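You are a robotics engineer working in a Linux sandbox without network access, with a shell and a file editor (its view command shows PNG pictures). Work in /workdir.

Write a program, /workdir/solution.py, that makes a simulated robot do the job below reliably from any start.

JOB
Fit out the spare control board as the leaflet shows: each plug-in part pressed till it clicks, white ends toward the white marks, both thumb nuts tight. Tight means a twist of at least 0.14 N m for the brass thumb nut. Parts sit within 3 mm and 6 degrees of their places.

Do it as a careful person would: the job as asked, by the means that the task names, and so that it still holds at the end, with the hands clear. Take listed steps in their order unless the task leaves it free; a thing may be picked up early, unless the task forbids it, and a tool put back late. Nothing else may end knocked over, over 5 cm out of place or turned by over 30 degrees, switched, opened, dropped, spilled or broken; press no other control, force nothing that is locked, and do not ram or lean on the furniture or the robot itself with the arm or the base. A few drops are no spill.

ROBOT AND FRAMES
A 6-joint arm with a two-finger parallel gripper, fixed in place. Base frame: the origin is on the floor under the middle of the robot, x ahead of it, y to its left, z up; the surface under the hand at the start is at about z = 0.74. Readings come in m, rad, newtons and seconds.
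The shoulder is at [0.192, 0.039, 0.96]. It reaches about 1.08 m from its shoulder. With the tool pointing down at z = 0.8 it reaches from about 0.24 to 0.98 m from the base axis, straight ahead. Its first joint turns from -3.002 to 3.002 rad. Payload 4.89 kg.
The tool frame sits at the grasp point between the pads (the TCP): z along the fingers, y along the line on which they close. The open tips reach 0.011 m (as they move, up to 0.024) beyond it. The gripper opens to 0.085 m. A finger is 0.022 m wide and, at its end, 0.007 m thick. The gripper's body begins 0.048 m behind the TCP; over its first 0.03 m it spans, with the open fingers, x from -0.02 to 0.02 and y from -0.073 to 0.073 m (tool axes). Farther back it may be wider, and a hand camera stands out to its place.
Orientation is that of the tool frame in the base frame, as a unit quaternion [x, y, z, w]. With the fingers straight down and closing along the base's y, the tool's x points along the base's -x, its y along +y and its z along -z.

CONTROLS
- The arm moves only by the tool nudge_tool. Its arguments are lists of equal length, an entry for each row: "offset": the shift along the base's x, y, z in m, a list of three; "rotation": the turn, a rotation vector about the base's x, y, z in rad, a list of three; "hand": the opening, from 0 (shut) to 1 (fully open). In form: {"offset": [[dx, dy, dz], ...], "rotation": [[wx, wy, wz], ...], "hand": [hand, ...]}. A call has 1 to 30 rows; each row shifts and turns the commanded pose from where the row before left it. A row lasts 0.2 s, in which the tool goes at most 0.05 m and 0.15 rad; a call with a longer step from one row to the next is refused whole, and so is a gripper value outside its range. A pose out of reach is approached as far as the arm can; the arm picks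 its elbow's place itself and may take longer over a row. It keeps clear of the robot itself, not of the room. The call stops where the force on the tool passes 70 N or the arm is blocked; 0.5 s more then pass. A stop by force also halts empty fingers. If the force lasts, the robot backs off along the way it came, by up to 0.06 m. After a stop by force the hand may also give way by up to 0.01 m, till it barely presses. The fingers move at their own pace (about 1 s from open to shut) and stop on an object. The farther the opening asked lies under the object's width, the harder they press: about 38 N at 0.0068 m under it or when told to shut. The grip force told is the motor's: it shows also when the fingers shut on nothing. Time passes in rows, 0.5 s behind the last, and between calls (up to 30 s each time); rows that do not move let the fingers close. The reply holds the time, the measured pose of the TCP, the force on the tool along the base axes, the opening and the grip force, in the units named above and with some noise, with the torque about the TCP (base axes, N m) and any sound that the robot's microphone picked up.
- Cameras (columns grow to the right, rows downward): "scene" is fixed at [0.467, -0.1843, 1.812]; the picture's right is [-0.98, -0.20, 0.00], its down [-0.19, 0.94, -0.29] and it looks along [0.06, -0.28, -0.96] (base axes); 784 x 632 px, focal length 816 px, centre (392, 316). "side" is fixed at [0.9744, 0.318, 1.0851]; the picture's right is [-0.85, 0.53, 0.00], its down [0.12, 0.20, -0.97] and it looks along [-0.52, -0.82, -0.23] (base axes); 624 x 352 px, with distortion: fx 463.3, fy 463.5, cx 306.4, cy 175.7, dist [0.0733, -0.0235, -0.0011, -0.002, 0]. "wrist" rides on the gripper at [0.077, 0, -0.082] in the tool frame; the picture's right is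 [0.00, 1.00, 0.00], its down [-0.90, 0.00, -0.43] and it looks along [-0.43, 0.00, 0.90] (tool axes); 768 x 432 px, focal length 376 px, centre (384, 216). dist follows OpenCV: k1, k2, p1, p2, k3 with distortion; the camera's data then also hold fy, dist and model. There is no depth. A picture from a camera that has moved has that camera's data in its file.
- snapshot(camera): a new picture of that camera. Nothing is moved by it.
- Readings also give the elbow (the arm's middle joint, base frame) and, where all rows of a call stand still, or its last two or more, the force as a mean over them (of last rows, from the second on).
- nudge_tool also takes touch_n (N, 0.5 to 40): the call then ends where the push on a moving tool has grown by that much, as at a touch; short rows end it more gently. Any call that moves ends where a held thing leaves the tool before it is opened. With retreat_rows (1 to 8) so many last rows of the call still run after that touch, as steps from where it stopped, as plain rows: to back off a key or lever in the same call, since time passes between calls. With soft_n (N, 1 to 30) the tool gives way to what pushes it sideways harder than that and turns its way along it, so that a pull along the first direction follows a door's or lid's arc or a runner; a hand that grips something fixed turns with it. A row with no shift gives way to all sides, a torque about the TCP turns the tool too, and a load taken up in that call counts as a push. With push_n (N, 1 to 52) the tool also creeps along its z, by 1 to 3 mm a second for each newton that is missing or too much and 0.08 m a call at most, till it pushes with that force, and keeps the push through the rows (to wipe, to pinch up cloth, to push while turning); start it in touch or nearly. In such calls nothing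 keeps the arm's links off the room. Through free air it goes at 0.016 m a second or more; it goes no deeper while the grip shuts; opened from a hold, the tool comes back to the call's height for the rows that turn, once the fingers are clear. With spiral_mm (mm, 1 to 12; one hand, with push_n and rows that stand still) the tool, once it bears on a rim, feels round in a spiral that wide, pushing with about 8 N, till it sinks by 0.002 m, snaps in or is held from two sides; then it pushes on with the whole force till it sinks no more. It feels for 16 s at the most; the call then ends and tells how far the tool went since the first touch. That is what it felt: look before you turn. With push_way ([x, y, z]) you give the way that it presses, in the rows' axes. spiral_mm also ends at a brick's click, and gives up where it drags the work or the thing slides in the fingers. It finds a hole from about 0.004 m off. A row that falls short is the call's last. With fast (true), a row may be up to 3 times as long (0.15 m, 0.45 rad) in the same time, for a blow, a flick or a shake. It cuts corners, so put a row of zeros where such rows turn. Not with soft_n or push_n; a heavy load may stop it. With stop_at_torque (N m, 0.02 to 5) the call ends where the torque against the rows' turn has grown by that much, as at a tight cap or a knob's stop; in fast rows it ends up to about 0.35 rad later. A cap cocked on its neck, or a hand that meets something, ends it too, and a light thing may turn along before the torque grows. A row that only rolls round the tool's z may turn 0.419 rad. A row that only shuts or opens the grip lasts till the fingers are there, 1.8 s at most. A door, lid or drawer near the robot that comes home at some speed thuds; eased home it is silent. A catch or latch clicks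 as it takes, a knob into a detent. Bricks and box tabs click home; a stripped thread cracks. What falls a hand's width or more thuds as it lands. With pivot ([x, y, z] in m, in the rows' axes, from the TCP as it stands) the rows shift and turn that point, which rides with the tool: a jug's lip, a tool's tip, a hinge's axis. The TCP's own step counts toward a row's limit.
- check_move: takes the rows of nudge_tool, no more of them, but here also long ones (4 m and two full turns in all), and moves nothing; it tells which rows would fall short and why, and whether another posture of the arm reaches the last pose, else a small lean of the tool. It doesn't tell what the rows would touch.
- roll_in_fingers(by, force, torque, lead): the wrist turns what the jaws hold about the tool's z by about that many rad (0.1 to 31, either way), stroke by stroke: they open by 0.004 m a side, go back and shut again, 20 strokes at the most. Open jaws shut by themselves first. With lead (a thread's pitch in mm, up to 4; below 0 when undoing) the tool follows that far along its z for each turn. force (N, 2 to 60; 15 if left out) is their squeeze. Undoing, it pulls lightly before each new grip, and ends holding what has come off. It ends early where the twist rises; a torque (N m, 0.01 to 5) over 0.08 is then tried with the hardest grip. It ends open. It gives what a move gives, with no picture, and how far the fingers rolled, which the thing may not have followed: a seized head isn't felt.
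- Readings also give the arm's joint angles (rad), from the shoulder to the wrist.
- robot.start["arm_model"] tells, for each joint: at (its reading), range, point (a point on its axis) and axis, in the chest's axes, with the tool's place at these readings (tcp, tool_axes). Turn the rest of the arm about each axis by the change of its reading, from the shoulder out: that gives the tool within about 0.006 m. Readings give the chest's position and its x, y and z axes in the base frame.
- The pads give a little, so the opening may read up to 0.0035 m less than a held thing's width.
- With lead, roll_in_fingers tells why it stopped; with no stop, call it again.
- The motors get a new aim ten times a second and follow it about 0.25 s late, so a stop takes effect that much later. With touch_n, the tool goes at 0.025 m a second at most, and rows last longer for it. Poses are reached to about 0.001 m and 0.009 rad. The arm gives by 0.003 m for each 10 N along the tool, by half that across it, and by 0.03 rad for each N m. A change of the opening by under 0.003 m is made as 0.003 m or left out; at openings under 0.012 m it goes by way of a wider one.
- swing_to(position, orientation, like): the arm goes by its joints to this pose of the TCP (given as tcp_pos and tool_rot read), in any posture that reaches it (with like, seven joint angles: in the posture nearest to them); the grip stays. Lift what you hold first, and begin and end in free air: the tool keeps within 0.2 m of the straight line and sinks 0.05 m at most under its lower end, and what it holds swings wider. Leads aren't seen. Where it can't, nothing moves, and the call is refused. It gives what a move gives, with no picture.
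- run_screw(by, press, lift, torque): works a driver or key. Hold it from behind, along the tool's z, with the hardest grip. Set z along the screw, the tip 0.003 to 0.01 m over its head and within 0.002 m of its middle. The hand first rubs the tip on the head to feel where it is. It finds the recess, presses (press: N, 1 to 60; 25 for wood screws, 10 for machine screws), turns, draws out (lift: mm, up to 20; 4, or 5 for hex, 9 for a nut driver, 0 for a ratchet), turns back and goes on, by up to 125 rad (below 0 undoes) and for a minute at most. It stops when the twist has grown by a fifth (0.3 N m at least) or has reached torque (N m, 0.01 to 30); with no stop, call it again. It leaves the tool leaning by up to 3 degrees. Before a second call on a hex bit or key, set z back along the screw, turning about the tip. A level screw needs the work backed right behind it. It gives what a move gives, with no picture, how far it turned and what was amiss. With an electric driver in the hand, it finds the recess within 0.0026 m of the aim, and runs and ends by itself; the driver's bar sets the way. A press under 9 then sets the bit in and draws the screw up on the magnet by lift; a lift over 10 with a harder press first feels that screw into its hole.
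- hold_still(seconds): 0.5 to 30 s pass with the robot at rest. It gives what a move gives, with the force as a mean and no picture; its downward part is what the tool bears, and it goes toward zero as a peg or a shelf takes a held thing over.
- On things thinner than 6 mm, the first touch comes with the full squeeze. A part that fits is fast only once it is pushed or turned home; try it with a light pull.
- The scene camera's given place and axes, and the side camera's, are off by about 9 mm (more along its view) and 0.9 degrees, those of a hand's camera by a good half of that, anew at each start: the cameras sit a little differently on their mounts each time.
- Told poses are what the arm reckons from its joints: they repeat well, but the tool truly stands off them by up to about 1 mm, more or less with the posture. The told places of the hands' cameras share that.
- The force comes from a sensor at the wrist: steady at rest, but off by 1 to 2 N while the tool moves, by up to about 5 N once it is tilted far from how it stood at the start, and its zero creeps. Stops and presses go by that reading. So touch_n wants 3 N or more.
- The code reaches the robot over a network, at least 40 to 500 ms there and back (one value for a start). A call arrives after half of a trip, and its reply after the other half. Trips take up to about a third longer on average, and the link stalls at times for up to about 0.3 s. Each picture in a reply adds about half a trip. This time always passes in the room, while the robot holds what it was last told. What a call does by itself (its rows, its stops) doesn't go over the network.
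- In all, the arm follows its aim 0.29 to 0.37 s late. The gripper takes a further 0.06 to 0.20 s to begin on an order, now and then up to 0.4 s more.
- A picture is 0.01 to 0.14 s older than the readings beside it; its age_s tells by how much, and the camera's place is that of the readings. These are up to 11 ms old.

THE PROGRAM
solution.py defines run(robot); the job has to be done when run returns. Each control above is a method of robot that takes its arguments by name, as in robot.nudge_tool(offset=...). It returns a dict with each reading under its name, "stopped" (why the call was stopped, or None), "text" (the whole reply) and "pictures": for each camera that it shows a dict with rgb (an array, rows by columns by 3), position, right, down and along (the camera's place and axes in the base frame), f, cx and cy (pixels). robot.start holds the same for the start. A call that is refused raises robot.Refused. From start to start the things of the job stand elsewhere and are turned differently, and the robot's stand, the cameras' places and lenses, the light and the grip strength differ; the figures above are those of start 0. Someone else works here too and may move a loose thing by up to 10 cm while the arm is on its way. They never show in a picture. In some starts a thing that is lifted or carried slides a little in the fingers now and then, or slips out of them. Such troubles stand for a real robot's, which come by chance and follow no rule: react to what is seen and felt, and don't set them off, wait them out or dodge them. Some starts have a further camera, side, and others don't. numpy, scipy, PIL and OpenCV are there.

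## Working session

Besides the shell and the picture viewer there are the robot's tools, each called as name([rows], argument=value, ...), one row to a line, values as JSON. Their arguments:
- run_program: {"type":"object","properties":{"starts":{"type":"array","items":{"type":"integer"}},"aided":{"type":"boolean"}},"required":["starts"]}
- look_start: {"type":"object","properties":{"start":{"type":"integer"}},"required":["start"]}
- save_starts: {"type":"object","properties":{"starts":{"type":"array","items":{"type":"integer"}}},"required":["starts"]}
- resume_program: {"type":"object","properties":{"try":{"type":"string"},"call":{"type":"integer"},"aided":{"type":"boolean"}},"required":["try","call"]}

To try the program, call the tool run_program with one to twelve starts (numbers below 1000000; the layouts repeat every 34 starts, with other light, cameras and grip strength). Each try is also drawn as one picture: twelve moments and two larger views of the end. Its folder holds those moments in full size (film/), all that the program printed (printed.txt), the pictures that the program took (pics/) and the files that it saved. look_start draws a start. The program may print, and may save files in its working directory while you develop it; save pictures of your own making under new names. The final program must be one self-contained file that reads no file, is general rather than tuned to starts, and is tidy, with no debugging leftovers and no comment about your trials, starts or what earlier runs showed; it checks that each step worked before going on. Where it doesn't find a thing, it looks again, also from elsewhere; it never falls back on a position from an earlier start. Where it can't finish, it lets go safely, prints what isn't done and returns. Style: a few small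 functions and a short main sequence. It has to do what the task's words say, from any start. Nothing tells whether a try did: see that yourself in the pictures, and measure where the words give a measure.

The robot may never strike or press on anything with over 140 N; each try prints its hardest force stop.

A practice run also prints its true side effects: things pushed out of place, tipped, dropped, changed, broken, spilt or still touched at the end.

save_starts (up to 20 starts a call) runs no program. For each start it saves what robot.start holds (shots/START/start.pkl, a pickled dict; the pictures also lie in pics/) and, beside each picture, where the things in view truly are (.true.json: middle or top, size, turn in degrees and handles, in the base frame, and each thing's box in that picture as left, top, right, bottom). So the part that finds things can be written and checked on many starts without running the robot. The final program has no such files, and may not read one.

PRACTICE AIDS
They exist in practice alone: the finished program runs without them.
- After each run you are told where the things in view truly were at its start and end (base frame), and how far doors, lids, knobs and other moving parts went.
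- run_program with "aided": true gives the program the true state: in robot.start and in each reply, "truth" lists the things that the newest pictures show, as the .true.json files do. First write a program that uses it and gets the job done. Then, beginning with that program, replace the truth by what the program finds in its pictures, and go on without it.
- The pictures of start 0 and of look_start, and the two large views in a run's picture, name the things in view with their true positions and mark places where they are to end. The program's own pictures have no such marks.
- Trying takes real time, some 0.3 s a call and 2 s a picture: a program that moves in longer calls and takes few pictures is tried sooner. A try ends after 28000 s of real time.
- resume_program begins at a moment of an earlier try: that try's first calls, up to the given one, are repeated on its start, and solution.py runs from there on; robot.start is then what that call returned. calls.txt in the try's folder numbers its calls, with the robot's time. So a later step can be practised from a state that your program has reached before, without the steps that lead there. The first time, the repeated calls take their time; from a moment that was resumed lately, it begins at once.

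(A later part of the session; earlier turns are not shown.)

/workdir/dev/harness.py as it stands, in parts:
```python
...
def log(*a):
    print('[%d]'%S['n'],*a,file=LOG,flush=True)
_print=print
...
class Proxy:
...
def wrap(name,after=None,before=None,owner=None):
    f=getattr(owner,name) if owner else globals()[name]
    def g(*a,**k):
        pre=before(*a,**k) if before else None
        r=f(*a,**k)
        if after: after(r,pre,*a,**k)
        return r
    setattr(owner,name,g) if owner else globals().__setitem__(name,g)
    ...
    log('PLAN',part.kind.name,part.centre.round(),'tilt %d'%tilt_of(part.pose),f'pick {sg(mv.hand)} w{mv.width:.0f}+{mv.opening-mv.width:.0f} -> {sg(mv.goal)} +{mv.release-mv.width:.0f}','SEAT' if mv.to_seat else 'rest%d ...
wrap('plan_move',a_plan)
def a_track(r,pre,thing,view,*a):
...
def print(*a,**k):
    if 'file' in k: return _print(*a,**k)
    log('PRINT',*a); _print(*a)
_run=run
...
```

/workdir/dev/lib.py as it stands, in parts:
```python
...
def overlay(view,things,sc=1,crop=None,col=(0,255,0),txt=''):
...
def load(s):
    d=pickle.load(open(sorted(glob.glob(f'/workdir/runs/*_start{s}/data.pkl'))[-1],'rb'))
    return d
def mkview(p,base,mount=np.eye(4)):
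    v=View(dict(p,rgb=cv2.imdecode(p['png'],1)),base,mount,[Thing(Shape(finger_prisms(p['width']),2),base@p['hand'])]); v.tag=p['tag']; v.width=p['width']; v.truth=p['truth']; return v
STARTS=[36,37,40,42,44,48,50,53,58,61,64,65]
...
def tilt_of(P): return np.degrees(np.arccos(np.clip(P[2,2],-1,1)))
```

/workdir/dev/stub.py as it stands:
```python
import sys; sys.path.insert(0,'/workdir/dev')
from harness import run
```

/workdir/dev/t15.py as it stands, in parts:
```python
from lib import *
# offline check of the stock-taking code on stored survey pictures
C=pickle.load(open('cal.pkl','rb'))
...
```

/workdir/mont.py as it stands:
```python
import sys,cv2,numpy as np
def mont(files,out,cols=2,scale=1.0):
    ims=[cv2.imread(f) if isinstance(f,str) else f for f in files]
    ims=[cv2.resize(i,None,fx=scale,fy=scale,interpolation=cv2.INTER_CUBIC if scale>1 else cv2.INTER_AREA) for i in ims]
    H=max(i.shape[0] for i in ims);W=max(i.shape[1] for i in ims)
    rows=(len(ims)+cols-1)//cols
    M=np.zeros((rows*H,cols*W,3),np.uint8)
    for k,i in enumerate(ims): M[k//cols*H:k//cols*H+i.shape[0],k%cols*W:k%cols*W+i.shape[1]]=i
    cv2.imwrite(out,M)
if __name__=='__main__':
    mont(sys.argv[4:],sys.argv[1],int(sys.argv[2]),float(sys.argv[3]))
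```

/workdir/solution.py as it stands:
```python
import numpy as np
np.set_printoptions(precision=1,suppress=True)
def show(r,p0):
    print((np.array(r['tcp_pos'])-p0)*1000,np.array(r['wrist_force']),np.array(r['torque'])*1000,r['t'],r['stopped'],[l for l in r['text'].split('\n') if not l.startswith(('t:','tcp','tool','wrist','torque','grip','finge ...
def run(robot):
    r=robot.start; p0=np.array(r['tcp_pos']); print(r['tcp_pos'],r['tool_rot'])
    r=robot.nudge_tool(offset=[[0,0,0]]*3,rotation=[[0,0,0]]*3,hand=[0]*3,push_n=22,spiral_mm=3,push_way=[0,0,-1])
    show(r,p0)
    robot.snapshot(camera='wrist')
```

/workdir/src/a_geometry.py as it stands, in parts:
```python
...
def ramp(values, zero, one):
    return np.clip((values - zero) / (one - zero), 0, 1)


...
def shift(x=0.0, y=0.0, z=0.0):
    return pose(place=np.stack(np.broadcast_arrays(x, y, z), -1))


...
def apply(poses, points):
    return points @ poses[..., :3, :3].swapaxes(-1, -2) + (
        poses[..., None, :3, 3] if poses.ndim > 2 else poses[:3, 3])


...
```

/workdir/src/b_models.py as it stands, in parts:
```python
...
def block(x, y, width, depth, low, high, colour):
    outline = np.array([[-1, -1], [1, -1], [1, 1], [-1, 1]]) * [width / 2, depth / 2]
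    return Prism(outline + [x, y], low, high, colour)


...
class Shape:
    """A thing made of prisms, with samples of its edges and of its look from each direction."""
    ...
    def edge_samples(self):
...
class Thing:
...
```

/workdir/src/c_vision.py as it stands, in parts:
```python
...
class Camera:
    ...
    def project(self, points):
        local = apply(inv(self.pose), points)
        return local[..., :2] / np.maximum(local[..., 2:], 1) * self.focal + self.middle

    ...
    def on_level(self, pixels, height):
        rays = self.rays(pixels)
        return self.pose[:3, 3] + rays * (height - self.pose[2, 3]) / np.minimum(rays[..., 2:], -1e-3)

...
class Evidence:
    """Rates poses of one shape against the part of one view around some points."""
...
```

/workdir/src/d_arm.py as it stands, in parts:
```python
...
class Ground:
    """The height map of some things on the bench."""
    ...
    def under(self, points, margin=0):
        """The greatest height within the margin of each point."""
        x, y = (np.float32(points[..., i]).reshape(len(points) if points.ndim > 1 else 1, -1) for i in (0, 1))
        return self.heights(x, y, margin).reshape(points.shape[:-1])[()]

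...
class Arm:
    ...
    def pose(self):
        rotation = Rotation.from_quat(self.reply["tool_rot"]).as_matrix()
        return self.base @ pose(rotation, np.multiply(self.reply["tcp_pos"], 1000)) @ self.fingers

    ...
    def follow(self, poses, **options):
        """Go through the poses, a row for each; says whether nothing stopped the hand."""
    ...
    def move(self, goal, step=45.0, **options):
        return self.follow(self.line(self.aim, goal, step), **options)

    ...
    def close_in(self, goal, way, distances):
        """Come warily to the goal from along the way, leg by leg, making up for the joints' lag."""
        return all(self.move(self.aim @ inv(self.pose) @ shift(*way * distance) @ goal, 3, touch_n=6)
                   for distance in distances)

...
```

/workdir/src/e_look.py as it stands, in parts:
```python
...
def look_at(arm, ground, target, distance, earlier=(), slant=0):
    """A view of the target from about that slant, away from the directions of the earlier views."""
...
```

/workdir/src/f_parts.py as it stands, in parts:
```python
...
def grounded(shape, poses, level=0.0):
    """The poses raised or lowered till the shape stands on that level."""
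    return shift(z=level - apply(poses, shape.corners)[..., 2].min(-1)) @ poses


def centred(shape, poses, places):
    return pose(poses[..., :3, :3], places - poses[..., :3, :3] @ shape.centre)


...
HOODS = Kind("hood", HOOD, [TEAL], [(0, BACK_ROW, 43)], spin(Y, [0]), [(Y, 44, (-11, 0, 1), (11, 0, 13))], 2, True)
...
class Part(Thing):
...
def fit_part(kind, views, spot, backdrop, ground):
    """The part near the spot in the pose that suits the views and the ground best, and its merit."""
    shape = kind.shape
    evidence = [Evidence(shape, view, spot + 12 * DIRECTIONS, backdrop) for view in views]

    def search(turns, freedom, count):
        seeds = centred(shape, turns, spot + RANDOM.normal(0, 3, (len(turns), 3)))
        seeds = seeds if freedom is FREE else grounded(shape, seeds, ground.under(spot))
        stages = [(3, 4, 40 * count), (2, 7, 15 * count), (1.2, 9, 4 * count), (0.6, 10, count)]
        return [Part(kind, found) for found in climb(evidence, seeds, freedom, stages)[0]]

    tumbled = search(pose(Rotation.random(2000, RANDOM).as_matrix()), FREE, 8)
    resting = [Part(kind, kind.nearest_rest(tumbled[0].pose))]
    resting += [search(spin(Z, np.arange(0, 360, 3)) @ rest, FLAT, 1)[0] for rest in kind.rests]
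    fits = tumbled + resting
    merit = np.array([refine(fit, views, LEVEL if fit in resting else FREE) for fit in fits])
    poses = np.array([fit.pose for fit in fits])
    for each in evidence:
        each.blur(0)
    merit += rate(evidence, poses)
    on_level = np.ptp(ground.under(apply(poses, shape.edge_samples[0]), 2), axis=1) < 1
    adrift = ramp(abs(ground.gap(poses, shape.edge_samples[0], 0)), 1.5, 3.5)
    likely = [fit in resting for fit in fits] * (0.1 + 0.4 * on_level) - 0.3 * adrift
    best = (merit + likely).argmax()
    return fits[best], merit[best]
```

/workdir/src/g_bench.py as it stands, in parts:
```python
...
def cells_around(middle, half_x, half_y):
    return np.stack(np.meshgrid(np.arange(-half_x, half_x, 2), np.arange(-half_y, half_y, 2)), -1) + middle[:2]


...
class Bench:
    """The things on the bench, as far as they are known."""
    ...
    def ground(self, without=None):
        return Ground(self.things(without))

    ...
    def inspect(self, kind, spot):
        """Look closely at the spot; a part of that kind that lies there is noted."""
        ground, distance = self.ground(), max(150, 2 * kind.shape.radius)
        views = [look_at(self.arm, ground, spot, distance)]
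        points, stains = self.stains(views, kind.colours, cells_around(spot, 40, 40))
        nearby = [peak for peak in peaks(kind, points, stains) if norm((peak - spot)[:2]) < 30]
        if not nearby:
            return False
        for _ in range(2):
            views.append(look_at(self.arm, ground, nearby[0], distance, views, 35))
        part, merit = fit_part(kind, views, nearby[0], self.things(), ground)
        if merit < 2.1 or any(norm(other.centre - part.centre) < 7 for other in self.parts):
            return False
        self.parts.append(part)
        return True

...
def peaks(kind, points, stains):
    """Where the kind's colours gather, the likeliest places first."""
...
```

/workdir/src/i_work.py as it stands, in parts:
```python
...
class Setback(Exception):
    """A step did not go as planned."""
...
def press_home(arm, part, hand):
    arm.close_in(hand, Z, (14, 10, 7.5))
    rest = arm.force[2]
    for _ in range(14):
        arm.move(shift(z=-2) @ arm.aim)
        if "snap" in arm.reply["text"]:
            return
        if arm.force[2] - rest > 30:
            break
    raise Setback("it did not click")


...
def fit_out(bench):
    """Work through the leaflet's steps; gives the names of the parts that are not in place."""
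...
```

```bash
cd /workdir && cp dev/stub.py solution.py && python3 - <<'E'
import re
def sub(f,a,b):
    s=open(f).read(); assert a in s,(f,a); open(f,'w').write(s.replace(a,b,1))
sub('src/i_work.py','''    arm.close_in(hand, Z, (14, 10, 7.5))
    rest = arm.force[2]
    for _ in range(14):
        arm.move(shift(z=-2) @ arm.aim)
        if "snap" in arm.reply["text"]:
            return
        if arm.force[2] - rest > 30:
            break
    raise Setback("it did not click")
''','''    arm.close_in(hand, Z, (14, 10, 7.5))
    for force in (22, 30):
        arm.follow([arm.aim] * 3, push_n=force, push_way=[0, 0, -1], spiral_mm=3)
        arm.aim = arm.pose
        if "snap" in arm.reply["text"]:
            return
    raise Setback("it did not click")
''')
sub('src/g_bench.py','''        ground, distance = self.ground(), max(150, 2 * kind.shape.radius)
        views = [look_at(self.arm, ground, spot, distance)]
        points, stains = self.stains(views, kind.colours, cells_around(spot, 40, 40))
        nearby = [peak for peak in peaks(kind, points, stains) if norm((peak - spot)[:2]) < 30]
''','''        ground, size = self.ground(), max(kind.shape.radius, 28)
        distance = max(150, 2 * size)
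        views = [look_at(self.arm, ground, spot, distance)]
        points, stains = self.stains(views, kind.colours, cells_around(spot, 1.5 * size, 1.5 * size))
        nearby = [peak for peak in peaks(kind, points, stains) if norm((peak - spot)[:2]) < size]
''')
E
cat >> dev/harness.py <<'E'

NAMED=dict(BOARD=BOARD,LEAFLET=LEAFLET,MODULE_HOLDER=MODULE_HOLDER,HOOD_HOLDER=HOOD_HOLDER)
def dump_state():
    b=S['bench']; os.makedirs('state',exist_ok=True)
    fx=[(next((k for k,v in NAMED.items() if v is t.shape),None) or (t.shape.corners.min(0),t.shape.corners.max(0)),t.pose) for t in b.fixtures]
    pickle.dump(({k:v for k,v in b.arm.__dict__.items() if k not in('robot',)}|{'reply':{k:v for k,v in b.arm.reply.items() if k!='pictures'}},fx,[(KINDS.index(p.kind),p.pose,p.seated) for p in b.parts]),open('state/%04d.pkl'%S['n'],'wb'))
def load_state(f,robot=None):
    d,fx,ps=pickle.load(open(f,'rb')); arm=Arm.__new__(Arm); arm.__dict__.update(d); arm.robot=robot
    if robot is not None and 'tcp_pos' in robot.start: arm.reply=robot.start
    b=Bench(arm)
    b.fixtures=[b.board]+[Thing(NAMED[n] if isinstance(n,str) else Shape([block(*(n[0]+n[1])[:2]/2,*(n[1]-n[0])[:2],n[0][2],n[1][2],NONE)],10),P) for n,P in fx[1:]]
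    for k,P,s in ps: p=Part(KINDS[k],P); p.seated=s; b.parts.append(p)
    return b
wrap('plan_move',before=lambda *a:dump_state())
def resume(f,what=None):
    def go(robot):
        S['n']=int(os.path.basename(f)[:4])
        try:
            b=load_state(f,Proxy(robot)); print(what(b) if what else fit_out(b))
        except Exception: log(traceback.format_exc()); _print('CRASH',traceback.format_exc()[-300:])
    return go
E
cat dev/t15.py | head -30; ls runs/014_start1/pics | head -5; ls runs/014_start1/pics | wc -l; ls runs | tail -20
```

```text
from lib import *
# offline check of the stock-taking code on stored survey pictures
C=pickle.load(open('cal.pkl','rb'))
class R: pass
s=48; d=load(s); base,mount,_=C[s]; V=[mkview(p,base,mount) for p in d['shots'] if p['tag']=='survey']
r=R(); r.start=start(s%34); arm=Arm(r); arm.base=base; b=Bench(arm); t0=time.time()
b.fixtures=[b.board,*find_fixtures(V,b.board)]; print(time.time()-t0)
b.note_cloths(V); print(time.time()-t0,[(t.shape.corners.min(0),t.shape.corners.max(0)) for t in b.fixtures[4:]])
for k in KINDS:
    p,st=b.stains(V,k.colours,TABLE_CELLS); print(k.name,np.array(peaks(k,p,st))[:7,:2].tolist(),round(time.time()-t0,1))
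for t in d['truth']: print(t['name'][:8],apply(base,np.multiply(t['centre'],1000))[:2].round(),end='; ')
000_scene.json
000_scene.png
000_side.json
000_side.png
000_wrist.json
446
008_start4
009_start4
010_start48
011_start1
012_start36
012_start37
012_start40
012_start42
012_start44
012_start48
012_start50
012_start53
012_start58
012_start61
012_start64
012_start65
013_start1
014_start1
015_start1
016_start1
```

```bash
cd /workdir/dev && python3 - <<'E'
def sub(f,a,b):
    s=open(f).read(); assert a in s,(f,a); open(f,'w').write(s.replace(a,b,1))
sub('../src/f_parts.py','''        seeds = centred(shape, turns, spot + RANDOM.normal(0, 3, (len(turns), 3)))
''','''        seeds = centred(shape, turns, spot + RANDOM.normal(0, rough, (len(turns), 3)))
''')
sub('../src/f_parts.py','''        stages = [(3, 4, 40 * count), (2, 7, 15 * count), (1.2, 9, 4 * count), (0.6, 10, count)]
''','''        stages = [(rough, 4, 40 * count), (rough / 1.5, 7, 15 * count), (1.2, 9, 4 * count), (0.6, 10, count)]
''')
sub('../src/f_parts.py','''    shape = kind.shape
    evidence = [Evidence(shape, view, spot''','''    shape, rough = kind.shape, max(3, kind.shape.radius / 15)
    evidence = [Evidence(shape, view, spot''')
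E
cat > t16.py <<'E'
from lib import *
C=pickle.load(open('cal.pkl','rb')); F=pickle.load(open('fix.pkl','rb'))
ims=[]
for s in STARTS[:8]:
    d=load(s); base,mount,_=C[s]; V=[mkview(p,base,mount) for p in d['shots'] if p['tag']=='survey']
    t=[t for t in d['truth'] if 'vented' in t['name']][0]; c=apply(base,np.multiply(t['centre'],1000))
    V=sorted(V,key=lambda v:norm(v.project(c)-v.middle))[:3]
    fx=F[s]; things=[Thing(BOARD,np.eye(4)),Thing(HOOD_HOLDER,fx[3] if isinstance(fx[3],np.ndarray) else fx[3].pose)]
    t0=time.time(); p,m=fit_part(HOODS,V,c+RANDOM.normal(0,8,3)*[1,1,0],things,Ground(things))
    print(s,'merit %.2f'%m,p.centre-c,'tilt %.1f'%tilt_of(p.pose),'%.1f s'%(time.time()-t0))
    ims.append(overlay(V[0],[p],1,(p.centre,340)))
cv2.imwrite('/tmp/a.png',np.vstack([np.hstack(ims[:4]),np.hstack(ims[4:])]))
E
python3 t16.py
```

```text
36 merit 1.82 [ 1.53 -0.05 -0.01] tilt 0.0 2.0 s
37 merit 2.18 [ 0.26  0.32 -0.29] tilt 0.0 1.0 s
40 merit 1.50 [ 1.06  5.08 -5.78] tilt 0.0 1.0 s
42 merit 1.36 [ 1.01 10.7  -5.37] tilt 0.0 1.0 s
44 merit 1.76 [ 0.76 -0.32 -0.48] tilt 8.6 0.9 s
48 merit 1.84 [ 0.99 -0.63  0.84] tilt 0.0 0.9 s
50 merit 1.53 [ 1.26  9.32 -5.6 ] tilt 0.0 1.1 s
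53 merit 1.49 [ 0.1  -1.6  -5.56] tilt 0.0 1.0 s
```

```bash
cd /workdir/dev && python3 - <<'E'
def sub(f,a,b):
    s=open(f).read(); assert a in s,(f,a); open(f,'w').write(s.replace(a,b,1))
sub('../src/f_parts.py','''grounded(shape, seeds, ground.under(spot))''','''grounded(shape, seeds, ground.under(spot, int(shape.radius / 7)))''')
sub('../src/g_bench.py','''        if merit < 2.1 or any''','''        if merit < (1.3 if kind is HOODS else 2.1) or any''')
sub('../src/f_parts.py','''    adrift = ramp(abs(ground.gap(poses, shape.edge_samples[0], 0)), 1.5, 3.5)
    likely = [fit in resting for fit in fits] * (0.1 + 0.4 * on_level) - 0.3 * adrift
    best = (merit + likely).argmax()
''','''    gaps = ground.gap(poses, shape.edge_samples[0], 0)
    likely = [fit in resting for fit in fits] * (0.1 + 0.4 * on_level) - 0.3 * ramp(abs(gaps), 1.5, 3.5)
    best = (merit + likely).argmax()
    if on_level[best] and abs(gaps[best]) < 2:
        fits[best].pose[2, 3] -= gaps[best]
''')
E
python3 t16.py; cat t9.py
```

```text
36 merit 1.82 [ 1.53 -0.05 -0.01] tilt 0.0 1.9 s
37 merit 2.24 [ 0.26  0.32 -0.29] tilt 0.0 1.0 s
40 merit 2.43 [-0.04  0.71 -0.62] tilt 0.0 1.0 s
42 merit 2.35 [ 0.67  0.54 -0.27] tilt 0.0 1.0 s
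44 merit 1.76 [ 0.76 -0.32 -0.48] tilt 8.6 1.0 s
48 merit 1.84 [ 0.99 -0.63  0.84] tilt 0.0 1.1 s
50 merit 2.08 [ 0.83 -0.93  0.07] tilt 0.0 1.1 s
53 merit 2.67 [ 0.16 -0.26  0.27] tilt 0.0 1.1 s
from lib import *
T={}; A=[]
for i,(s,n,c,tilt,yaw,V,back) in enumerate(cases()):
    if len(sys.argv)>1 and n[:4] not in sys.argv[1].split(','): continue
    V=V(); g=Ground(back); t0=time.time(); k=KN[n[:4]]
    f,flat,col,edg,sup,M,P=fit_part(k,V,c+RANDOM.normal(0,2.5,3),back,g)
    alt=[M[j] for j in np.argsort(-M) if min(angle_between(P[j]@k.alike,f.pose))>25]+[0]
    bad=abs(tilt_of(f.pose)-tilt)>3 or norm(f.centre-c)>2
    A.append((n[:4],col,edg,sup,time.time()-t0))
    if bad or not flat or M.max()-alt[0]<.3: print(i,n[:4],s,'flat' if flat else 'free','tilt',tilt,round(tilt_of(f.pose)),'dc',(f.centre-c).round(1),'R %.2f %.2f %.2f'%(col,edg,sup),'margin %.2f'%(M.max()-alt[0]),'BAD' if bad else '')
    T.setdefault(n[:4],[]).extend(overlay(v,[f],1.4,(c,90 if n[:4]!='proc' else 150),txt=str(i)) for v in V)
for k in T: print(k,np.min([a[1:] for a in A if a[0]==k],0),np.mean([a[1:] for a in A if a[0]==k],0))
for k,l in T.items(): mont(l,f'../tmp/c_{k.strip()}.png',12 if k!='proc' else 6)
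```

run_program(starts=[1,2,3], aided=true)

```text
start 1: the program ran to its end; ended at 1664 s after 615 calls; force stops 0; side effects: none; picture: runs/017_start1/film.png
truly, at the start (base frame, m): vented hood middle [0.798, -0.478, 0.767], turned 0.0 degrees; stepper driver middle [0.925, -0.028, 0.748], turned 63.0 degrees; stepper driver middle [0.856, 0.227, 0.748], turned -104.0 degrees; stepper driver middle [0.936, -0.144, 0.748], turned -151.0 degrees; stepper driver middle [0.696, -0.008, 0.748], turned -161.0 degrees; processor module middle [0.628, -0.04, 0.748], turned 123.0 degrees; orange relay middle [0.913, 0.175, 0.748], turned -39.0 degrees; orange relay middle [0.768, 0.182, 0.748], turned -61.0 degrees; red fuse middle [0.925, -0.198, 0.742], turned -167.0 degrees; blue fuse middle [0.588, -0.16, 0.742], turned -166.0 degrees; yellow fuse middle [0.669, -0.142, 0.742], turned -1.0 degrees; brass thumb nut middle [0.642, -0.406, 0.747], turned 149.0 degrees; brass thumb nut middle [0.688, -0.3, 0.747], turned 54.0 degrees; module holder middle [0.802, 0.08, 0.747], turned -90.0 degrees
truly, at the end (base frame, m): vented hood middle [0.85, -0.16, 0.789], turned 90.0 degrees; stepper driver middle [0.849, -0.179, 0.768], turned -90.0 degrees; stepper driver middle [0.849, -0.217, 0.768], turned -90.0 degrees; stepper driver middle [0.849, -0.141, 0.768], turned -90.0 degrees; stepper driver middle [0.849, -0.103, 0.768], turned -90.0 degrees; processor module middle [0.773, -0.08, 0.763], turned -90.0 degrees; orange relay middle [0.773, -0.178, 0.769], turned 90.0 degrees; orange relay middle [0.773, -0.137, 0.769], turned -90.0 degrees; red fuse middle [0.774, -0.216, 0.764], turned -88.0 degrees; blue fuse middle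 [0.773, -0.243, 0.764], turned -91.0 degrees; yellow fuse middle [0.773, -0.27, 0.764], turned -90.0 degrees; brass thumb nut middle [0.849, -0.255, 0.803], turned 129.0 degrees; brass thumb nut middle [0.849, -0.065, 0.803], turned 6.0 degrees; fuse and hood holder middle [0.798, -0.449, 0.756], turned -90.0 degrees; control board leaflet middle [1.078, -0.099, 0.873], turned -89.0 degrees; module holder middle [0.802, 0.08, 0.747], turned -90.0 degrees
truly, parts that move: light switch rocker turns from -7 (shut) to 7 (open) degrees: 7 at the start, 7 to 7 on the way, 7 at the end
red fuse: it did not click
The board is fitted out.

start 2: the program ran to its end; ended at 2041 s after 956 calls; force stops 0; side effects: none; picture: runs/017_start2/film.png
truly, at the start (base frame, m): vented hood middle [0.602, 0.065, 0.767], turned 3.0 degrees; stepper driver middle [0.768, 0.632, 0.748], turned 150.0 degrees; stepper driver middle [0.75, 0.577, 0.748], turned 24.0 degrees; stepper driver middle [0.71, 0.373, 0.75], turned 31.0 degrees; stepper driver middle [0.354, 0.462, 0.748], turned 171.0 degrees; processor module middle [0.557, 0.739, 0.748], turned -179.0 degrees; orange relay middle [0.365, 0.355, 0.748], turned -171.0 degrees; orange relay middle [0.734, 0.515, 0.748], turned -115.0 degrees; red fuse middle [0.546, 0.215, 0.742], turned 3.0 degrees; blue fuse middle [0.413, 0.495, 0.742], turned -125.0 degrees; yellow fuse middle [0.747, 0.35, 0.742], turned 153.0 degrees; brass thumb nut middle [0.74, 0.296, 0.747], turned -38.0 degrees; brass thumb nut middle [0.598, 0.408, 0.759], turned -48.0 degrees; fuse and hood holder middle [0.601, 0.094, 0.756], turned -87.0 degrees
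truly, at the end (base frame, m): vented hood middle [0.649, 0.39, 0.789], turned 90.0 degrees; stepper driver middle [0.649, 0.333, 0.768], turned -89.0 degrees; stepper driver middle [0.649, 0.371, 0.768], turned -90.0 degrees; stepper driver middle [0.649, 0.409, 0.768], turned -90.0 degrees; stepper driver middle [0.649, 0.447, 0.768], turned -89.0 degrees; processor module middle [0.573, 0.47, 0.763], turned -90.0 degrees; orange relay middle [0.573, 0.371, 0.77], turned 90.0 degrees; orange relay middle [0.573, 0.413, 0.769], turned 89.0 degrees; red fuse middle [0.573, 0.334, 0.764], turned -91.0 degrees; blue fuse middle [0.573, 0.307, 0.764], turned -90.0 degrees; yellow fuse middle [0.573, 0.28, 0.764], turned -91.0 degrees; brass thumb nut middle [0.649, 0.485, 0.803], turned -141.0 degrees; brass thumb nut middle [0.358, 0.62, 0.747], turned -131.0 degrees; module holder middle [0.602, 0.63, 0.747], turned -90.0 degrees; control board leaflet middle [0.876, 0.39, 0.873], turned -90.0 degrees
stepper driver: it has slid in the fingers
thumb nut: it jammed before it was down
thumb nut: it did not come up
thumb nut: it did not come up
thumb nut: it did not come up
thumb nut: it did not come up
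thumb nut: it did not come up
thumb nut: it did not come up
thumb nut: it did not come up
thumb nut: it did not come up
thumb nut: it did not come up
thumb nut: it did not come up
thumb nut: it did not come up
thumb nut: it did not come up
thumb nut: it did not come up
Not done: thumb nut, thumb nut

start 3: the program ran to its end; ended at 7823 s after 3379 calls; force stops 0; side effects: none; picture: runs/017_start3/film.png
truly, at the start (base frame, m): vented hood middle [0.687, 0.04, 0.767], turned 24.0 degrees; stepper driver middle [0.66, 0.48, 0.757], turned 70.0 degrees; stepper driver middle [0.511, 0.361, 0.748], turned -5.0 degrees; stepper driver middle [0.424, 0.599, 0.748], turned 40.0 degrees; stepper driver middle [0.761, 0.353, 0.748], turned -112.0 degrees; processor module middle [0.808, 0.707, 0.748], turned -32.0 degrees; orange relay middle [0.767, 0.484, 0.748], turned 102.0 degrees; orange relay middle [0.435, 0.451, 0.748], turned 122.0 degrees; red fuse middle [0.482, 0.315, 0.742], turned -6.0 degrees; blue fuse middle [0.534, 0.29, 0.742], turned 6.0 degrees; yellow fuse middle [0.61, 0.202, 0.748], turned -90.0 degrees; brass thumb nut middle [0.518, 0.231, 0.747], turned 2.0 degrees; brass thumb nut middle [0.592, 0.329, 0.759], turned -112.0 degrees; bar towel middle [0.793, -0.162, 0.76], its own corners [[0.753, -0.045, 0.741], [0.835, -0.121, 0.741], [0.787, -0.251, 0.741], [0.676, -0.198, 0.743]], 27% lying open; fuse and hood holder middle [0.675, 0.067, 0.756], turned -66.0 degrees
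truly, at the end (base frame, m): vented hood middle [0.687, 0.04, 0.767], turned 24.0 degrees; stepper driver middle [0.699, 0.359, 0.768], turned -90.0 degrees; stepper driver middle [0.699, 0.397, 0.768], turned -91.0 degrees; stepper driver middle [0.507, 0.156, 0.751], turned -30.0 degrees; stepper driver middle [0.699, 0.321, 0.768], turned -90.0 degrees; processor module middle [0.808, 0.707, 0.748], turned -32.0 degrees; orange relay middle [0.623, 0.362, 0.769], turned 90.0 degrees; orange relay middle [0.623, 0.322, 0.769], turned -90.0 degrees; red fuse middle [0.623, 0.284, 0.764], turned -90.0 degrees; blue fuse middle [0.623, 0.257, 0.764], turned -90.0 degrees; yellow fuse middle [0.61, 0.202, 0.748], turned -90.0 degrees; brass thumb nut middle [0.518, 0.231, 0.747], turned 2.0 degrees; brass thumb nut middle [0.388, 0.351, 0.747], turned -164.0 degrees; fuse and hood holder middle [0.675, 0.067, 0.756], turned -66.0 degrees; control board leaflet middle [0.897, 0.425, 0.873], turned -89.0 degrees; module holder middle [0.652, 0.58, 0.747], turned -90.0 degrees
truly, parts that move: light switch rocker turns from -7 (shut) to 7 (open) degrees: 7 at the start, 7 to 7 on the way, 7 at the end; door lever turns from 0 (shut) to 40 (open) degrees: -0 at the start, -0 to -0 on the way, -0 at the end
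stepper driver: it was lost on the way
stepper driver: it was lost on the way
stepper driver: it was lost on the way
stepper driver: it was lost on the way
processor: the fingers find no room at it
processor: the fingers find no room at it
processor: the fingers find no room at it
processor: the fingers find no room at it
processor: the fingers find no room at it
processor: the fingers find no room at it
processor: the fingers find no room at it
processor: the fingers find no room at it
processor: the fingers find no room at it
processor: the fingers find no room at it
processor: the fingers find no room at it
processor: the fingers find no room at it
processor: the fingers find no room at it
processor: the fingers find no room at it
relay: it has slid in the fingers
Not done: stepper driver, processor, yellow fuse, hood, thumb nut, thumb nut
```

```bash
cd /workdir && sed -i "s/    log('PRINT',\*a); _print(\*a)/    log('PRINT',*a)\n    if str(a[0]).startswith(('Not','The','[')): _print(*a)/" dev/harness.py && tail -1 runs/017_start?/log.txt && grep -n "PLAN hood" -A48 runs/017_start2/log.txt | cut -c1-260 | head -70
```

```text
tail: option used in invalid context -- 1
```

```bash
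cd /workdir && grep  "PLAN hood" -A45 runs/017_start1/log.txt | cut -c1-300 | head -48; grep -B14 -A3 "did not click" runs/017_start1/log.txt | cut -c1-300
```

```text
[552] PLAN hood [319.  -9.  27.] tilt 0 pick +0 w44+12 -> +0 +12 SEAT [ 0. 42.] tip [ 0.   0.  -0.5]
[555]   track sup 1.00 shift [ 0.1 -0.1  0. ] TRUE vented d[-1.5  0.2 -0.3] tilt 0
[559]   close_in True miss [0.6 0.5 0.1] 0.8 deg
[560]   grip w 44.0 F [-0.3 -0.   0.3]
[563]   track sup 0.84 shift [ 0.5 -0.2  0.2] TRUE vented d[-0.2  0.2  0.2] tilt 0
[563]   seat shift [ 0.1  0.4 -0.8]
[566]   close_in True miss [-0.1  0.   0.4] 0.1 deg
[567]     nudge_tool stopped in row 16: the force on the tool changed by as much as was asked; the commanded pose now lies on the row's line, as far along as the tool got F [0.3 0.4 0.7] w 44.0
[567]    lay_on_posts at [-0.2 -0.1  0.6] F [-0.4  0.3  0.7]
[571]   track sup 0.93 shift [-0.1  0.6 -0.1] TRUE vented d[-0.5  0.2 -0.7] tilt 0
[571] PLAN thumb nut [ 140. -119.    7.] tilt 0 pick +0 w22+12 -> +0 +12 SEAT [-95.  42.] tip [0. 0. 3.]
[573]   track sup 0.80 shift [-0.5 -0.4 -0.3] TRUE brass  d[ 0.  -0.   0.2] tilt 0
[577]   close_in True miss [-0.5  0.8 -0. ] 0.4 deg
[578]   grip w 22.1 F [-0.1  1.2  0.2]
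[581]   track sup 0.87 shift [-0.  0. -0.] TRUE brass  d[ 0.2 -0.2  0.6] tilt 0
[581]   seat shift [-0.7  0.4 -1. ]
[584]   close_in True miss [-0.2  0.3 -0.4] 0.1 deg
[585]     nudge_tool stopped in row 8: the force on the tool changed by as much as was asked; the commanded pose now lies on the row's line, as far along as the tool got F [-0.3  0.5  0.3] w 22.1
[585]    lay_on_posts at [ 0.  -0.4  5.9] F [-0.5 -0.3  0.3]
[586]     roll_in_fingers fingers rolled: 17.104|strokes: 6 F [ 0.3 -0.3 -0.5] w 33.6
[587]     roll_in_fingers fingers rolled: 15.708|strokes: 6 F [ 1.   0.  -0.6] w 33.6
[588]     roll_in_fingers fingers rolled: 7.348|strokes: 7|stopped: the twist at the wrist rose to the torque asked for F [ 0.9  0.  -0.4] w 32.3
[588]    tighten at [ 0.7 -0.1  1.3] F [ 0.   0.9 -0.4]
[592]   track sup 0.68 shift [ 0.5  0.3 -0.3] TRUE brass  d[-1.1 -0.5  0.2] tilt 0
[592] PLAN thumb nut [ 246. -165.    7.] tilt 0 pick +0 w22+12 -> +0 +12 SEAT [95. 42.] tip [ 0. -0.  3.]
[594]   track sup 0.88 shift [-0.7  0.2 -0.3] TRUE brass  d[ 0.2 -0.4  0.3] tilt 0
[598]   close_in True miss [-0.4  0.   0.1] 0.3 deg
[599]   grip w 21.6 F [-0.3  0.5 -0.4]
[602]   track sup 0.78 shift [0.1 0.1 0.1] TRUE brass  d[-0.6  0.4  1.5] tilt 0
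[602]   seat shift [-0.1  0.3 -1. ]
[605]   close_in True miss [-0.6  0.4 -0.5] 0.3 deg
[606]     nudge_tool stopped in row 8: the force on the tool changed by as much as was asked; the commanded pose now lies on the row's line, as far along as the tool got F [-0.1  0.3 -0.5] w 21.6
[606]    lay_on_posts at [-0.7 -0.3  5.2] F [-0.3 -0.1 -0.5]
[607]     roll_in_fingers fingers rolled: 17.279|strokes: 7 F [ 0.1  0.1 -0.3] w 33.6
[608]     roll_in_fingers fingers rolled: 15.708|strokes: 6 F [ 0.7  0.4 -0.6] w 32.3
[609]     roll_in_fingers fingers rolled: 8.325|strokes: 7 F [ 0.3 -0.1 -0.8] w 32.3
[610]     roll_in_fingers fingers rolled: 0.0|strokes: 2|stopped: the twist at the wrist rose to the torque asked for F [ 0.4  0.1 -1. ] w 32.8
[610]    tighten at [-0.  -0.5  1.2] F [-0.1  0.4 -1. ]
[614]   track sup 0.73 shift [ 0.1 -0.1 -0.1] TRUE brass  d[-0.8 -0.   0.3] tilt 0
[615] PRINT The board is fitted out.
[615] END cpu 84 real 738 rss 621
[447]   track sup 0.59 shift [0.1 0.3 0. ] TRUE red fu d[-0.6  0.3  0.1] tilt 87
[449]   close_in True miss [ 0.5 -0.1  0. ] 0.2 deg
[450]     nudge_tool stopped in row 9: the force on the tool changed by as much as was asked; the commanded pose now lies on the row's line, as far along as the tool got F [0.5 0.  0.6] w 19.2
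[460]   fit red fuse at [ 120.5 -240.4    2.2] tilt 87 merit 2.91 off spot 5 TRUE red fu d[-0.9  0.4 -0.9] tilt 87
[460] PLAN red fuse [ 120. -240.    2.] tilt 87 pick +66 w19+12 -> -20 +12 SEAT [ 56. -34.] tip [-8.5 -0.   9.2]
[462]   track sup 0.79 shift [ 0.  0. -0.] TRUE red fu d[-0.9  0.4 -0.9] tilt 87
[465]   close_in True miss [-0.1  0.3  0.5] 0.3 deg
[466]     nudge_tool stopped in row 7: the force on the tool changed by as much as was asked; the commanded pose now lies on the row's line, as far along as the tool got F [ 0.  -1.6  1.8] w 31.2
[468]   grip w 19.2 F [ 1.1 -0.1  2.6]
[472]   track sup 0.87 shift [ 0.5  0.4 -0.5] TRUE red fu d[-0.8 -0.6 -0. ] tilt 1
[472]   seat shift [ 0.3  0.4 -0.3]
[475]   close_in True miss [-0.   0.1  0.1] 0.6 deg
[476]     nudge_tool the tool went since the first touch: [-0.0009, 0.0006, -0.0054] F [3.6 0.3 8.7] w 19.2
[477]     nudge_tool the tool went since the first touch: [0.0033, 0.0, -0.0063] F [ 0.  -0.9 31.8] w 18.9
[477] PRINT red fuse: it did not click
[482]   close_in True miss [-0.1 -0.5 -0.3] 0.2 deg
[483]     nudge_tool stopped in row 9: the force on the tool changed by as much as was asked; the commanded pose now lies on the row's line, as far along as the tool got F [ 0.4 -1.7  2.5] w 19.2
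[492]   fit red fuse at [ 126.8 -239.9    2.2] tilt 87 merit 2.79 off spot 6 TRUE red fu d[-1.2 -0.1 -0.9] tilt 87
```

```bash
cd /workdir && for s in 1 2 3; do tail -n1 runs/017_start$s/log.txt; ls -l --time-style=full-iso runs/017_start$s/{solution.py,log.txt,film.png} | cut -c30-; done; grep  "PLAN hood" -A48 runs/017_start2/log.txt | cut -c1-260 | head -64
```

```text
[615] END cpu 84 real 738 rss 621
570 1970-01-01 00:00:00.000000000 +0000 runs/017_start1/film.png
895 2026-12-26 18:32:41.891970431 +0000 runs/017_start1/log.txt
 70 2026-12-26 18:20:22.347087609 +0000 runs/017_start1/solution.py
[956] END cpu 128 real 887 rss 635
901 1970-01-01 00:00:00.000000000 +0000 runs/017_start2/film.png
357 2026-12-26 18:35:10.999976720 +0000 runs/017_start2/log.txt
 70 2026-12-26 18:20:22.732268264 +0000 runs/017_start2/solution.py
[3379] END cpu 509 real 3163 rss 656
118 1970-01-01 00:00:00.000000000 +0000 runs/017_start3/film.png
080 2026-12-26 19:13:07.240072728 +0000 runs/017_start3/log.txt
 70 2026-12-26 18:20:22.807614548 +0000 runs/017_start3/solution.py
[687] PLAN hood [325.  -4.  28.] tilt 0 pick +0 w44+12 -> +0 +12 SEAT [ 0. 42.] tip [ 0.   0.  -0.5]
[689]   track sup 1.00 shift [ 0.3 -0.1 -0. ] TRUE vented d[ 0.1 -0.8 -0.6] tilt 0
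[693]   close_in True miss [-0.1  0.3 -0.2] 0.7 deg
[694]   grip w 44.1 F [ 0.2  0.4 -0.6]
[697]   track sup 0.74 shift [0.  0.8 0. ] TRUE vented d[ 0.7 -1.  -0.4] tilt 1
[697]   seat shift [0.  0.5 0.1]
[700]   close_in True miss [-0.7  0.4  0.8] 0.5 deg
[701]     nudge_tool stopped in row 15: the force on the tool changed by as much as was asked; the commanded pose now lies on the row's line, as far along as the tool got F [ 0.3 -0.4 -0.5] w 44.1
[701]    lay_on_posts at [-0.5  0.7  0.4] F [ 0.4  0.3 -0.5]
[705]   track sup 0.91 shift [-0.4  0.3  0.2] TRUE vented d[ 1.2 -0.3 -1.1] tilt 0
[705] PLAN thumb nut [ 94. 133.   7.] tilt 0 pick +0 w22+12 -> +0 +12 SEAT [-95.  42.] tip [0. 0. 3.]
[707]   track sup 0.84 shift [ 0.  -0.4 -0.1] TRUE brass  d[1.  0.1 0.2] tilt 0
[711]   close_in True miss [-0.   0.5  0.6] 0.3 deg
[712]   grip w 21.5 F [ 0.2  0.9 -0.6]
[715]   track sup 0.85 shift [ 0.1  0.2 -0.1] TRUE brass  d[ 0.7  0.5 -0.2] tilt 0
[715]   seat shift [-0.4  0.2 -0.1]
[718]   close_in True miss [ 0.1 -0.   0. ] 0.3 deg
[719]     nudge_tool stopped in row 8: the force on the tool changed by as much as was asked; the commanded pose now lies on the row's line, as far along as the tool got F [-0.2 -2.  -0.8] w 21.5
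[719]    lay_on_posts at [ 0.4 -0.2  6.6] F [ 2.  -0.2 -0.8]
[720]     roll_in_fingers fingers rolled: 19.373|strokes: 7 F [ 0.3 -0.4 -1. ] w 33.1
[721]     roll_in_fingers fingers rolled: 15.708|strokes: 6 F [ 0.4 -0.1 -0.6] w 32.4
[722]     roll_in_fingers fingers rolled: 6.667|strokes: 5|stopped: the twist at the wrist rose to the torque asked for F [ 0.4 -0.2 -0.7] w 32.4
[722] PRINT thumb nut: it jammed before it was down
[731]   fit thumb nut at [-95.3  42.   62.7] tilt 0 merit 3.77 off spot 5 TRUE brass  d[ 1.1  0.  -0.3] tilt 0
[731] PLAN thumb nut [-95.  42.  63.] tilt 0 pick +0 w22+12 -> +0 +12 SEAT [-95.  42.] tip [0. 0. 3.]
[733]   track sup 0.82 shift [-0.3 -0.4 -0.2] TRUE brass  d[ 1.3  0.4 -0.1] tilt 0
[737]   close_in True miss [-0.2  0.4 -0. ] 0.1 deg
[738]   grip w 21.5 F [ 1.9 -2.5  0. ]
[739]     nudge_tool stopped in row 6: the held thing left the tool; the commanded pose is now the measured one F [ 0.1 -0.4 -0.7] w 0.0
[739] PRINT thumb nut: it did not come up
[747]     nudge_tool stopped in row 3: the held thing left the tool; the commanded pose is now the measured one F [-0.8 -0.5 -1.6] w 3.9
[748]   fit thumb nut at [-95.4  41.9  62.7] tilt 0 merit 3.90 off spot 5 TRUE brass  d[ 1.2  0.1 -0.3] tilt 0
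[748] PLAN thumb nut [-95.  42.  63.] tilt 0 pick +0 w22+12 -> +0 +12 SEAT [-95.  42.] tip [-0.   0.   4.5]
[750]   track sup 0.80 shift [-0.2  0.3 -0.2] TRUE brass  d[ 1.3 -0.2 -0.1] tilt 0
[754]   close_in True miss [-0.4 -0.5 -0.3] 0.2 deg
[755]   grip w 21.1 F [ 1.2  1.3 -0.4]
[756]     nudge_tool stopped in row 6: the held thing left the tool; the commanded pose is now the measured one F [ 0.2 -0.7 -0.5] w 0.0
[756] PRINT thumb nut: it did not come up
[765]   fit thumb nut at [-95.2  42.   62.7] tilt 0 merit 3.36 off spot 4 TRUE brass  d[ 0.9 -0.  -0.3] tilt 0
[765] PLAN thumb nut [-95.  42.  63.] tilt 0 pick +0 w22+12 -> +0 +12 SEAT [-95.  42.] tip [0. 0. 3.]
[767]   track sup 0.75 shift [-0.3  0.5 -0.2] TRUE brass  d[ 1.2 -0.5 -0.1] tilt 0
[771]   close_in True miss [-0.4 -0.6 -0. ] 0.2 deg
[772]   grip w 21.5 F [ 3.5  0.7 -0.5]
[773]     nudge_tool stopped in row 6: the held thing left the tool; the commanded pose is now the measured one F [ 0.8 -0.8 -1.7] w 0.0
[773] PRINT thumb nut: it did not come up
[782]   fit thumb nut at [-95.3  42.   62.8] tilt 0 merit 3.70 off spot 5 TRUE brass  d[ 1.1 -0.1 -0.3] tilt 0
[782] PLAN thumb nut [-95.  42.  63.] tilt 0 pick +0 w22+12 -> +0 +12 SEAT [-95.  42.] tip [-0.  0.  3.]
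[784]   track sup 0.83 shift [-0.4 -0.4 -0.2] TRUE brass  d[ 1.5  0.3 -0.1] tilt 0
[788]   close_in True miss [ 0.9 -0.  -0.2] 0.6 deg
```

```bash
cd /workdir && sed -i "s/extra=\[l for l in rep\['text'\].split('\\\\n') if l/extra=[l.split(';')[0].replace('the force on the tool changed by as much as was asked','touch') for l in rep['text'].split('\\\\n') if l/" dev/harness.py; cat > dev/lg.sh <<'E'
#!/bin/bash
# lg.sh run from to
sed 's/; the commanded pose[^|F]*//; s/the force on the tool changed by as much as was asked/touch/; s/nudge_tool //; s/  */ /g' /workdir/runs/$1/log.txt | awk -v a=$2 -v b=$3 '{n=substr($1,2)+0; if ($1 !~ /^\[[0-9]+\]$/ || (n>=a && n<=b)) print}' | cut -c1-190
E
chmod +x dev/lg.sh; dev/lg.sh 017_start3 0 330 | grep -v "close_in True\|grip w"
```

```text
[18] cal True base [ 345. -654.4 -739.7] fingers [-0.3 -0.8 0.4] mount [-1.4 4.8 -2.5] cpu 4
[48] survey 15 0
[48] fixtures [([-83.0, 144.0], 2), ([-240.0, -7.0], 0), ([272.0, 21.0], 24)] cpu 17
[48] cloths [(array([395., 31., 0.]), array([553., 199., 80.]))]
[54] fit hood at [299.3 32.6 28.1] tilt 0 merit 3.31 off spot 19 TRUE vented d[ 0.4 -0.3 -0.8] tilt 0
[60] fit processor at [-367.3 148.4 8. ] tilt 0 merit 3.38 off spot 8 TRUE proces d[-0.8 0.5 -0.4] tilt 0
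[67] fit relay at [-144.7 109.1 8.5] tilt 89 merit 2.90 off spot 3 TRUE orange d[-0.1 0.2 -0.6] tilt 90
[73] fit relay at [-109.3 -222.4 8.5] tilt 89 merit 2.25 off spot 4 TRUE orange d[-0.4 0. -0.6] tilt 90
[79] fit thumb nut at [ 109.3 -138.3 6.8] tilt 0 merit 4.30 off spot 2 TRUE brass d[0.5 0.3 0.4] tilt 0
[85] fit thumb nut at [ 11.2 -64.2 18.8] tilt 0 merit 3.43 off spot 1 TRUE brass d[ 0.1 -0.4 0.3] tilt 0
[91] fit red fuse at [ 25.6 -174.3 2.2] tilt 87 merit 2.83 off spot 6 TRUE red fu d[ 0.5 -0.3 -0.1] tilt 87
[97] fit blue fuse at [ 50.2 -123.1 2.2] tilt 87 merit 2.80 off spot 5 TRUE blue f d[ 0.5 0.7 -0.1] tilt 87
[103] fit yellow fuse at [ 11.3 -64.8 27. ] tilt 87 merit 0.66 off spot 9 TRUE brass d[ 0. 0.2 -8. ] tilt 0
[103] inspect NO yellow fuse [ 10. -69. 32.5]
[109] fit yellow fuse at [130.3 -48.3 23.6] tilt 156 merit 1.10 off spot 7 TRUE yellow d[ 7.9 2.5 -15.4] tilt 30
[109] inspect NO yellow fuse [134. -47. 7.]
[115] fit yellow fuse at [ 109.5 -144.3 15.5] tilt 87 merit 0.28 off spot 10 TRUE brass d[ 0.3 6.3 -8.4] tilt 0
[115] inspect NO yellow fuse [ 112. -139. 20.5]
[121] fit yellow fuse at [-99.7 39.7 50.3] tilt 88 merit 0.28 off spot 11 TRUE steppe d[-40.5 -37.3 -33.5] tilt 94
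[121] inspect NO yellow fuse [-94. 41. 72.]
[127] fit yellow fuse at [98. 45.4 56.4] tilt 113 merit 0.32 off spot 6 TRUE yellow d[ 40.2 -91.1 -48.2] tilt 30
[127] inspect NO yellow fuse [96. 43. 72.]
[133] fit stepper driver at [ -19.8 -145.6 8.4] tilt 96 merit 3.19 off spot 4 TRUE steppe d[-0.3 -0.2 -0.4] tilt 96
[140] fit stepper driver at [-257.7 -234.8 8.4] tilt 96 merit 2.77 off spot 5 TRUE steppe d[ 0.1 0.4 -0.6] tilt 96
[147] fit stepper driver at [-140.3 2.3 17.3] tilt 92 merit 2.83 off spot 8 TRUE steppe d[ 0.2 0.1 -0.5] tilt 94
[153] fit stepper driver at [-13.8 103.9 8.4] tilt 96 merit 3.00 off spot 7 TRUE steppe d[ 0. 0.3 -0.4] tilt 96
[183] survey 15 25
[189] fit yellow fuse at [137.5 -46.4 8.9] tilt 32 merit 1.46 off spot 10 TRUE yellow d[ 0.7 0.6 -0.7] tilt 30
[189] inspect NO yellow fuse [134. -47. 7.]
[195] fit yellow fuse at [ 14.7 -69.3 28.2] tilt 87 merit 0.45 off spot 8 TRUE brass d[-3.4 4.7 -9.2] tilt 0
[195] inspect NO yellow fuse [ 8. -63. 32.5]
[197] inspect NO yellow fuse [ 112. -143. 20.5]
[203] fit yellow fuse at [-94.1 42.9 66.7] tilt 97 merit 0.37 off spot 6 TRUE steppe d[-46. -40.5 -49.8] tilt 94
[203] inspect NO yellow fuse [-96. 43. 72.]
[209] fit yellow fuse at [88.6 42.2 57. ] tilt 89 merit 0.38 off spot 7 TRUE yellow d[ 49.6 -88. -48.8] tilt 30
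[209] inspect NO yellow fuse [96. 43. 72.]
[256] survey 24 0
[262] fit yellow fuse at [ 10.3 -65.8 27.7] tilt 87 merit 0.60 off spot 8 TRUE brass d[ 1.1 1.2 -8.6] tilt 0
[262] inspect NO yellow fuse [ 10. -67. 32.5]
[268] fit yellow fuse at [137.7 -46.4 8.9] tilt 31 merit 1.63 off spot 10 TRUE yellow d[ 0.5 0.6 -0.8] tilt 30
[268] inspect NO yellow fuse [132. -45. 17.4]
[274] fit yellow fuse at [ 110. -142.7 15.6] tilt 87 merit 0.30 off spot 10 TRUE brass d[-0.2 4.8 -8.5] tilt 0
[274] inspect NO yellow fuse [ 108. -135. 20.5]
[280] fit yellow fuse at [90.3 40.7 56.5] tilt 110 merit 0.36 off spot 5 TRUE yellow d[ 47.9 -86.5 -48.4] tilt 30
[280] inspect NO yellow fuse [96. 43. 72.]
[286] fit yellow fuse at [-103.8 33.8 2.8] tilt 164 merit 0.35 off spot 17 TRUE steppe d[-36.3 -31.5 14. ] tilt 94
[286] inspect NO yellow fuse [-96. 43. 72.]
[286] stock 12 cpu 59 real 312 rss 557
[286] PLAN thumb nut [ 11. -64. 19.] tilt 0 pick +0 w22+12 -> +0 +12 rest0 [ -10. -270.] tip [0. 0. 3.]
[288] track sup 0.68 shift [ 0.4 -0.4 -0.1] TRUE brass d[-0.3 0. 0.3] tilt 0
[296] track sup 0.96 shift [1.1 0. 0.5] TRUE brass d[-0.2 0.9 -0.1] tilt 1
[299] stopped in row 8: touchF [0.2 0.8 0.8] w 21.1
[308] fit thumb nut at [ -9.7 -269.3 6.7] tilt 0 merit 4.31 off spot 1 TRUE brass d[0.4 0.5 0.2] tilt 0
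[308] PLAN stepper driver [ -20. -146. 8.] tilt 96 pick -26 w23+12 -> +70 +12 rest0 [-110. -320.] tip [-2.4 -0. 11.7]
[310] track sup 0.74 shift [-0.5 -0.1 0.2] TRUE steppe d[ 0.2 -0.1 -0.6] tilt 96
[314] stopped in row 9: touchF [ 1.3 -1.3 0.4] w 33.6
[319] track sup 0.73 shift [ 0.7 -0.4 0.4] TRUE steppe d[-0.8 -0.6 -0.2] tilt 1
[322] stopped in row 8: touchF [2.6 4.2 6.1] w 22.8
```

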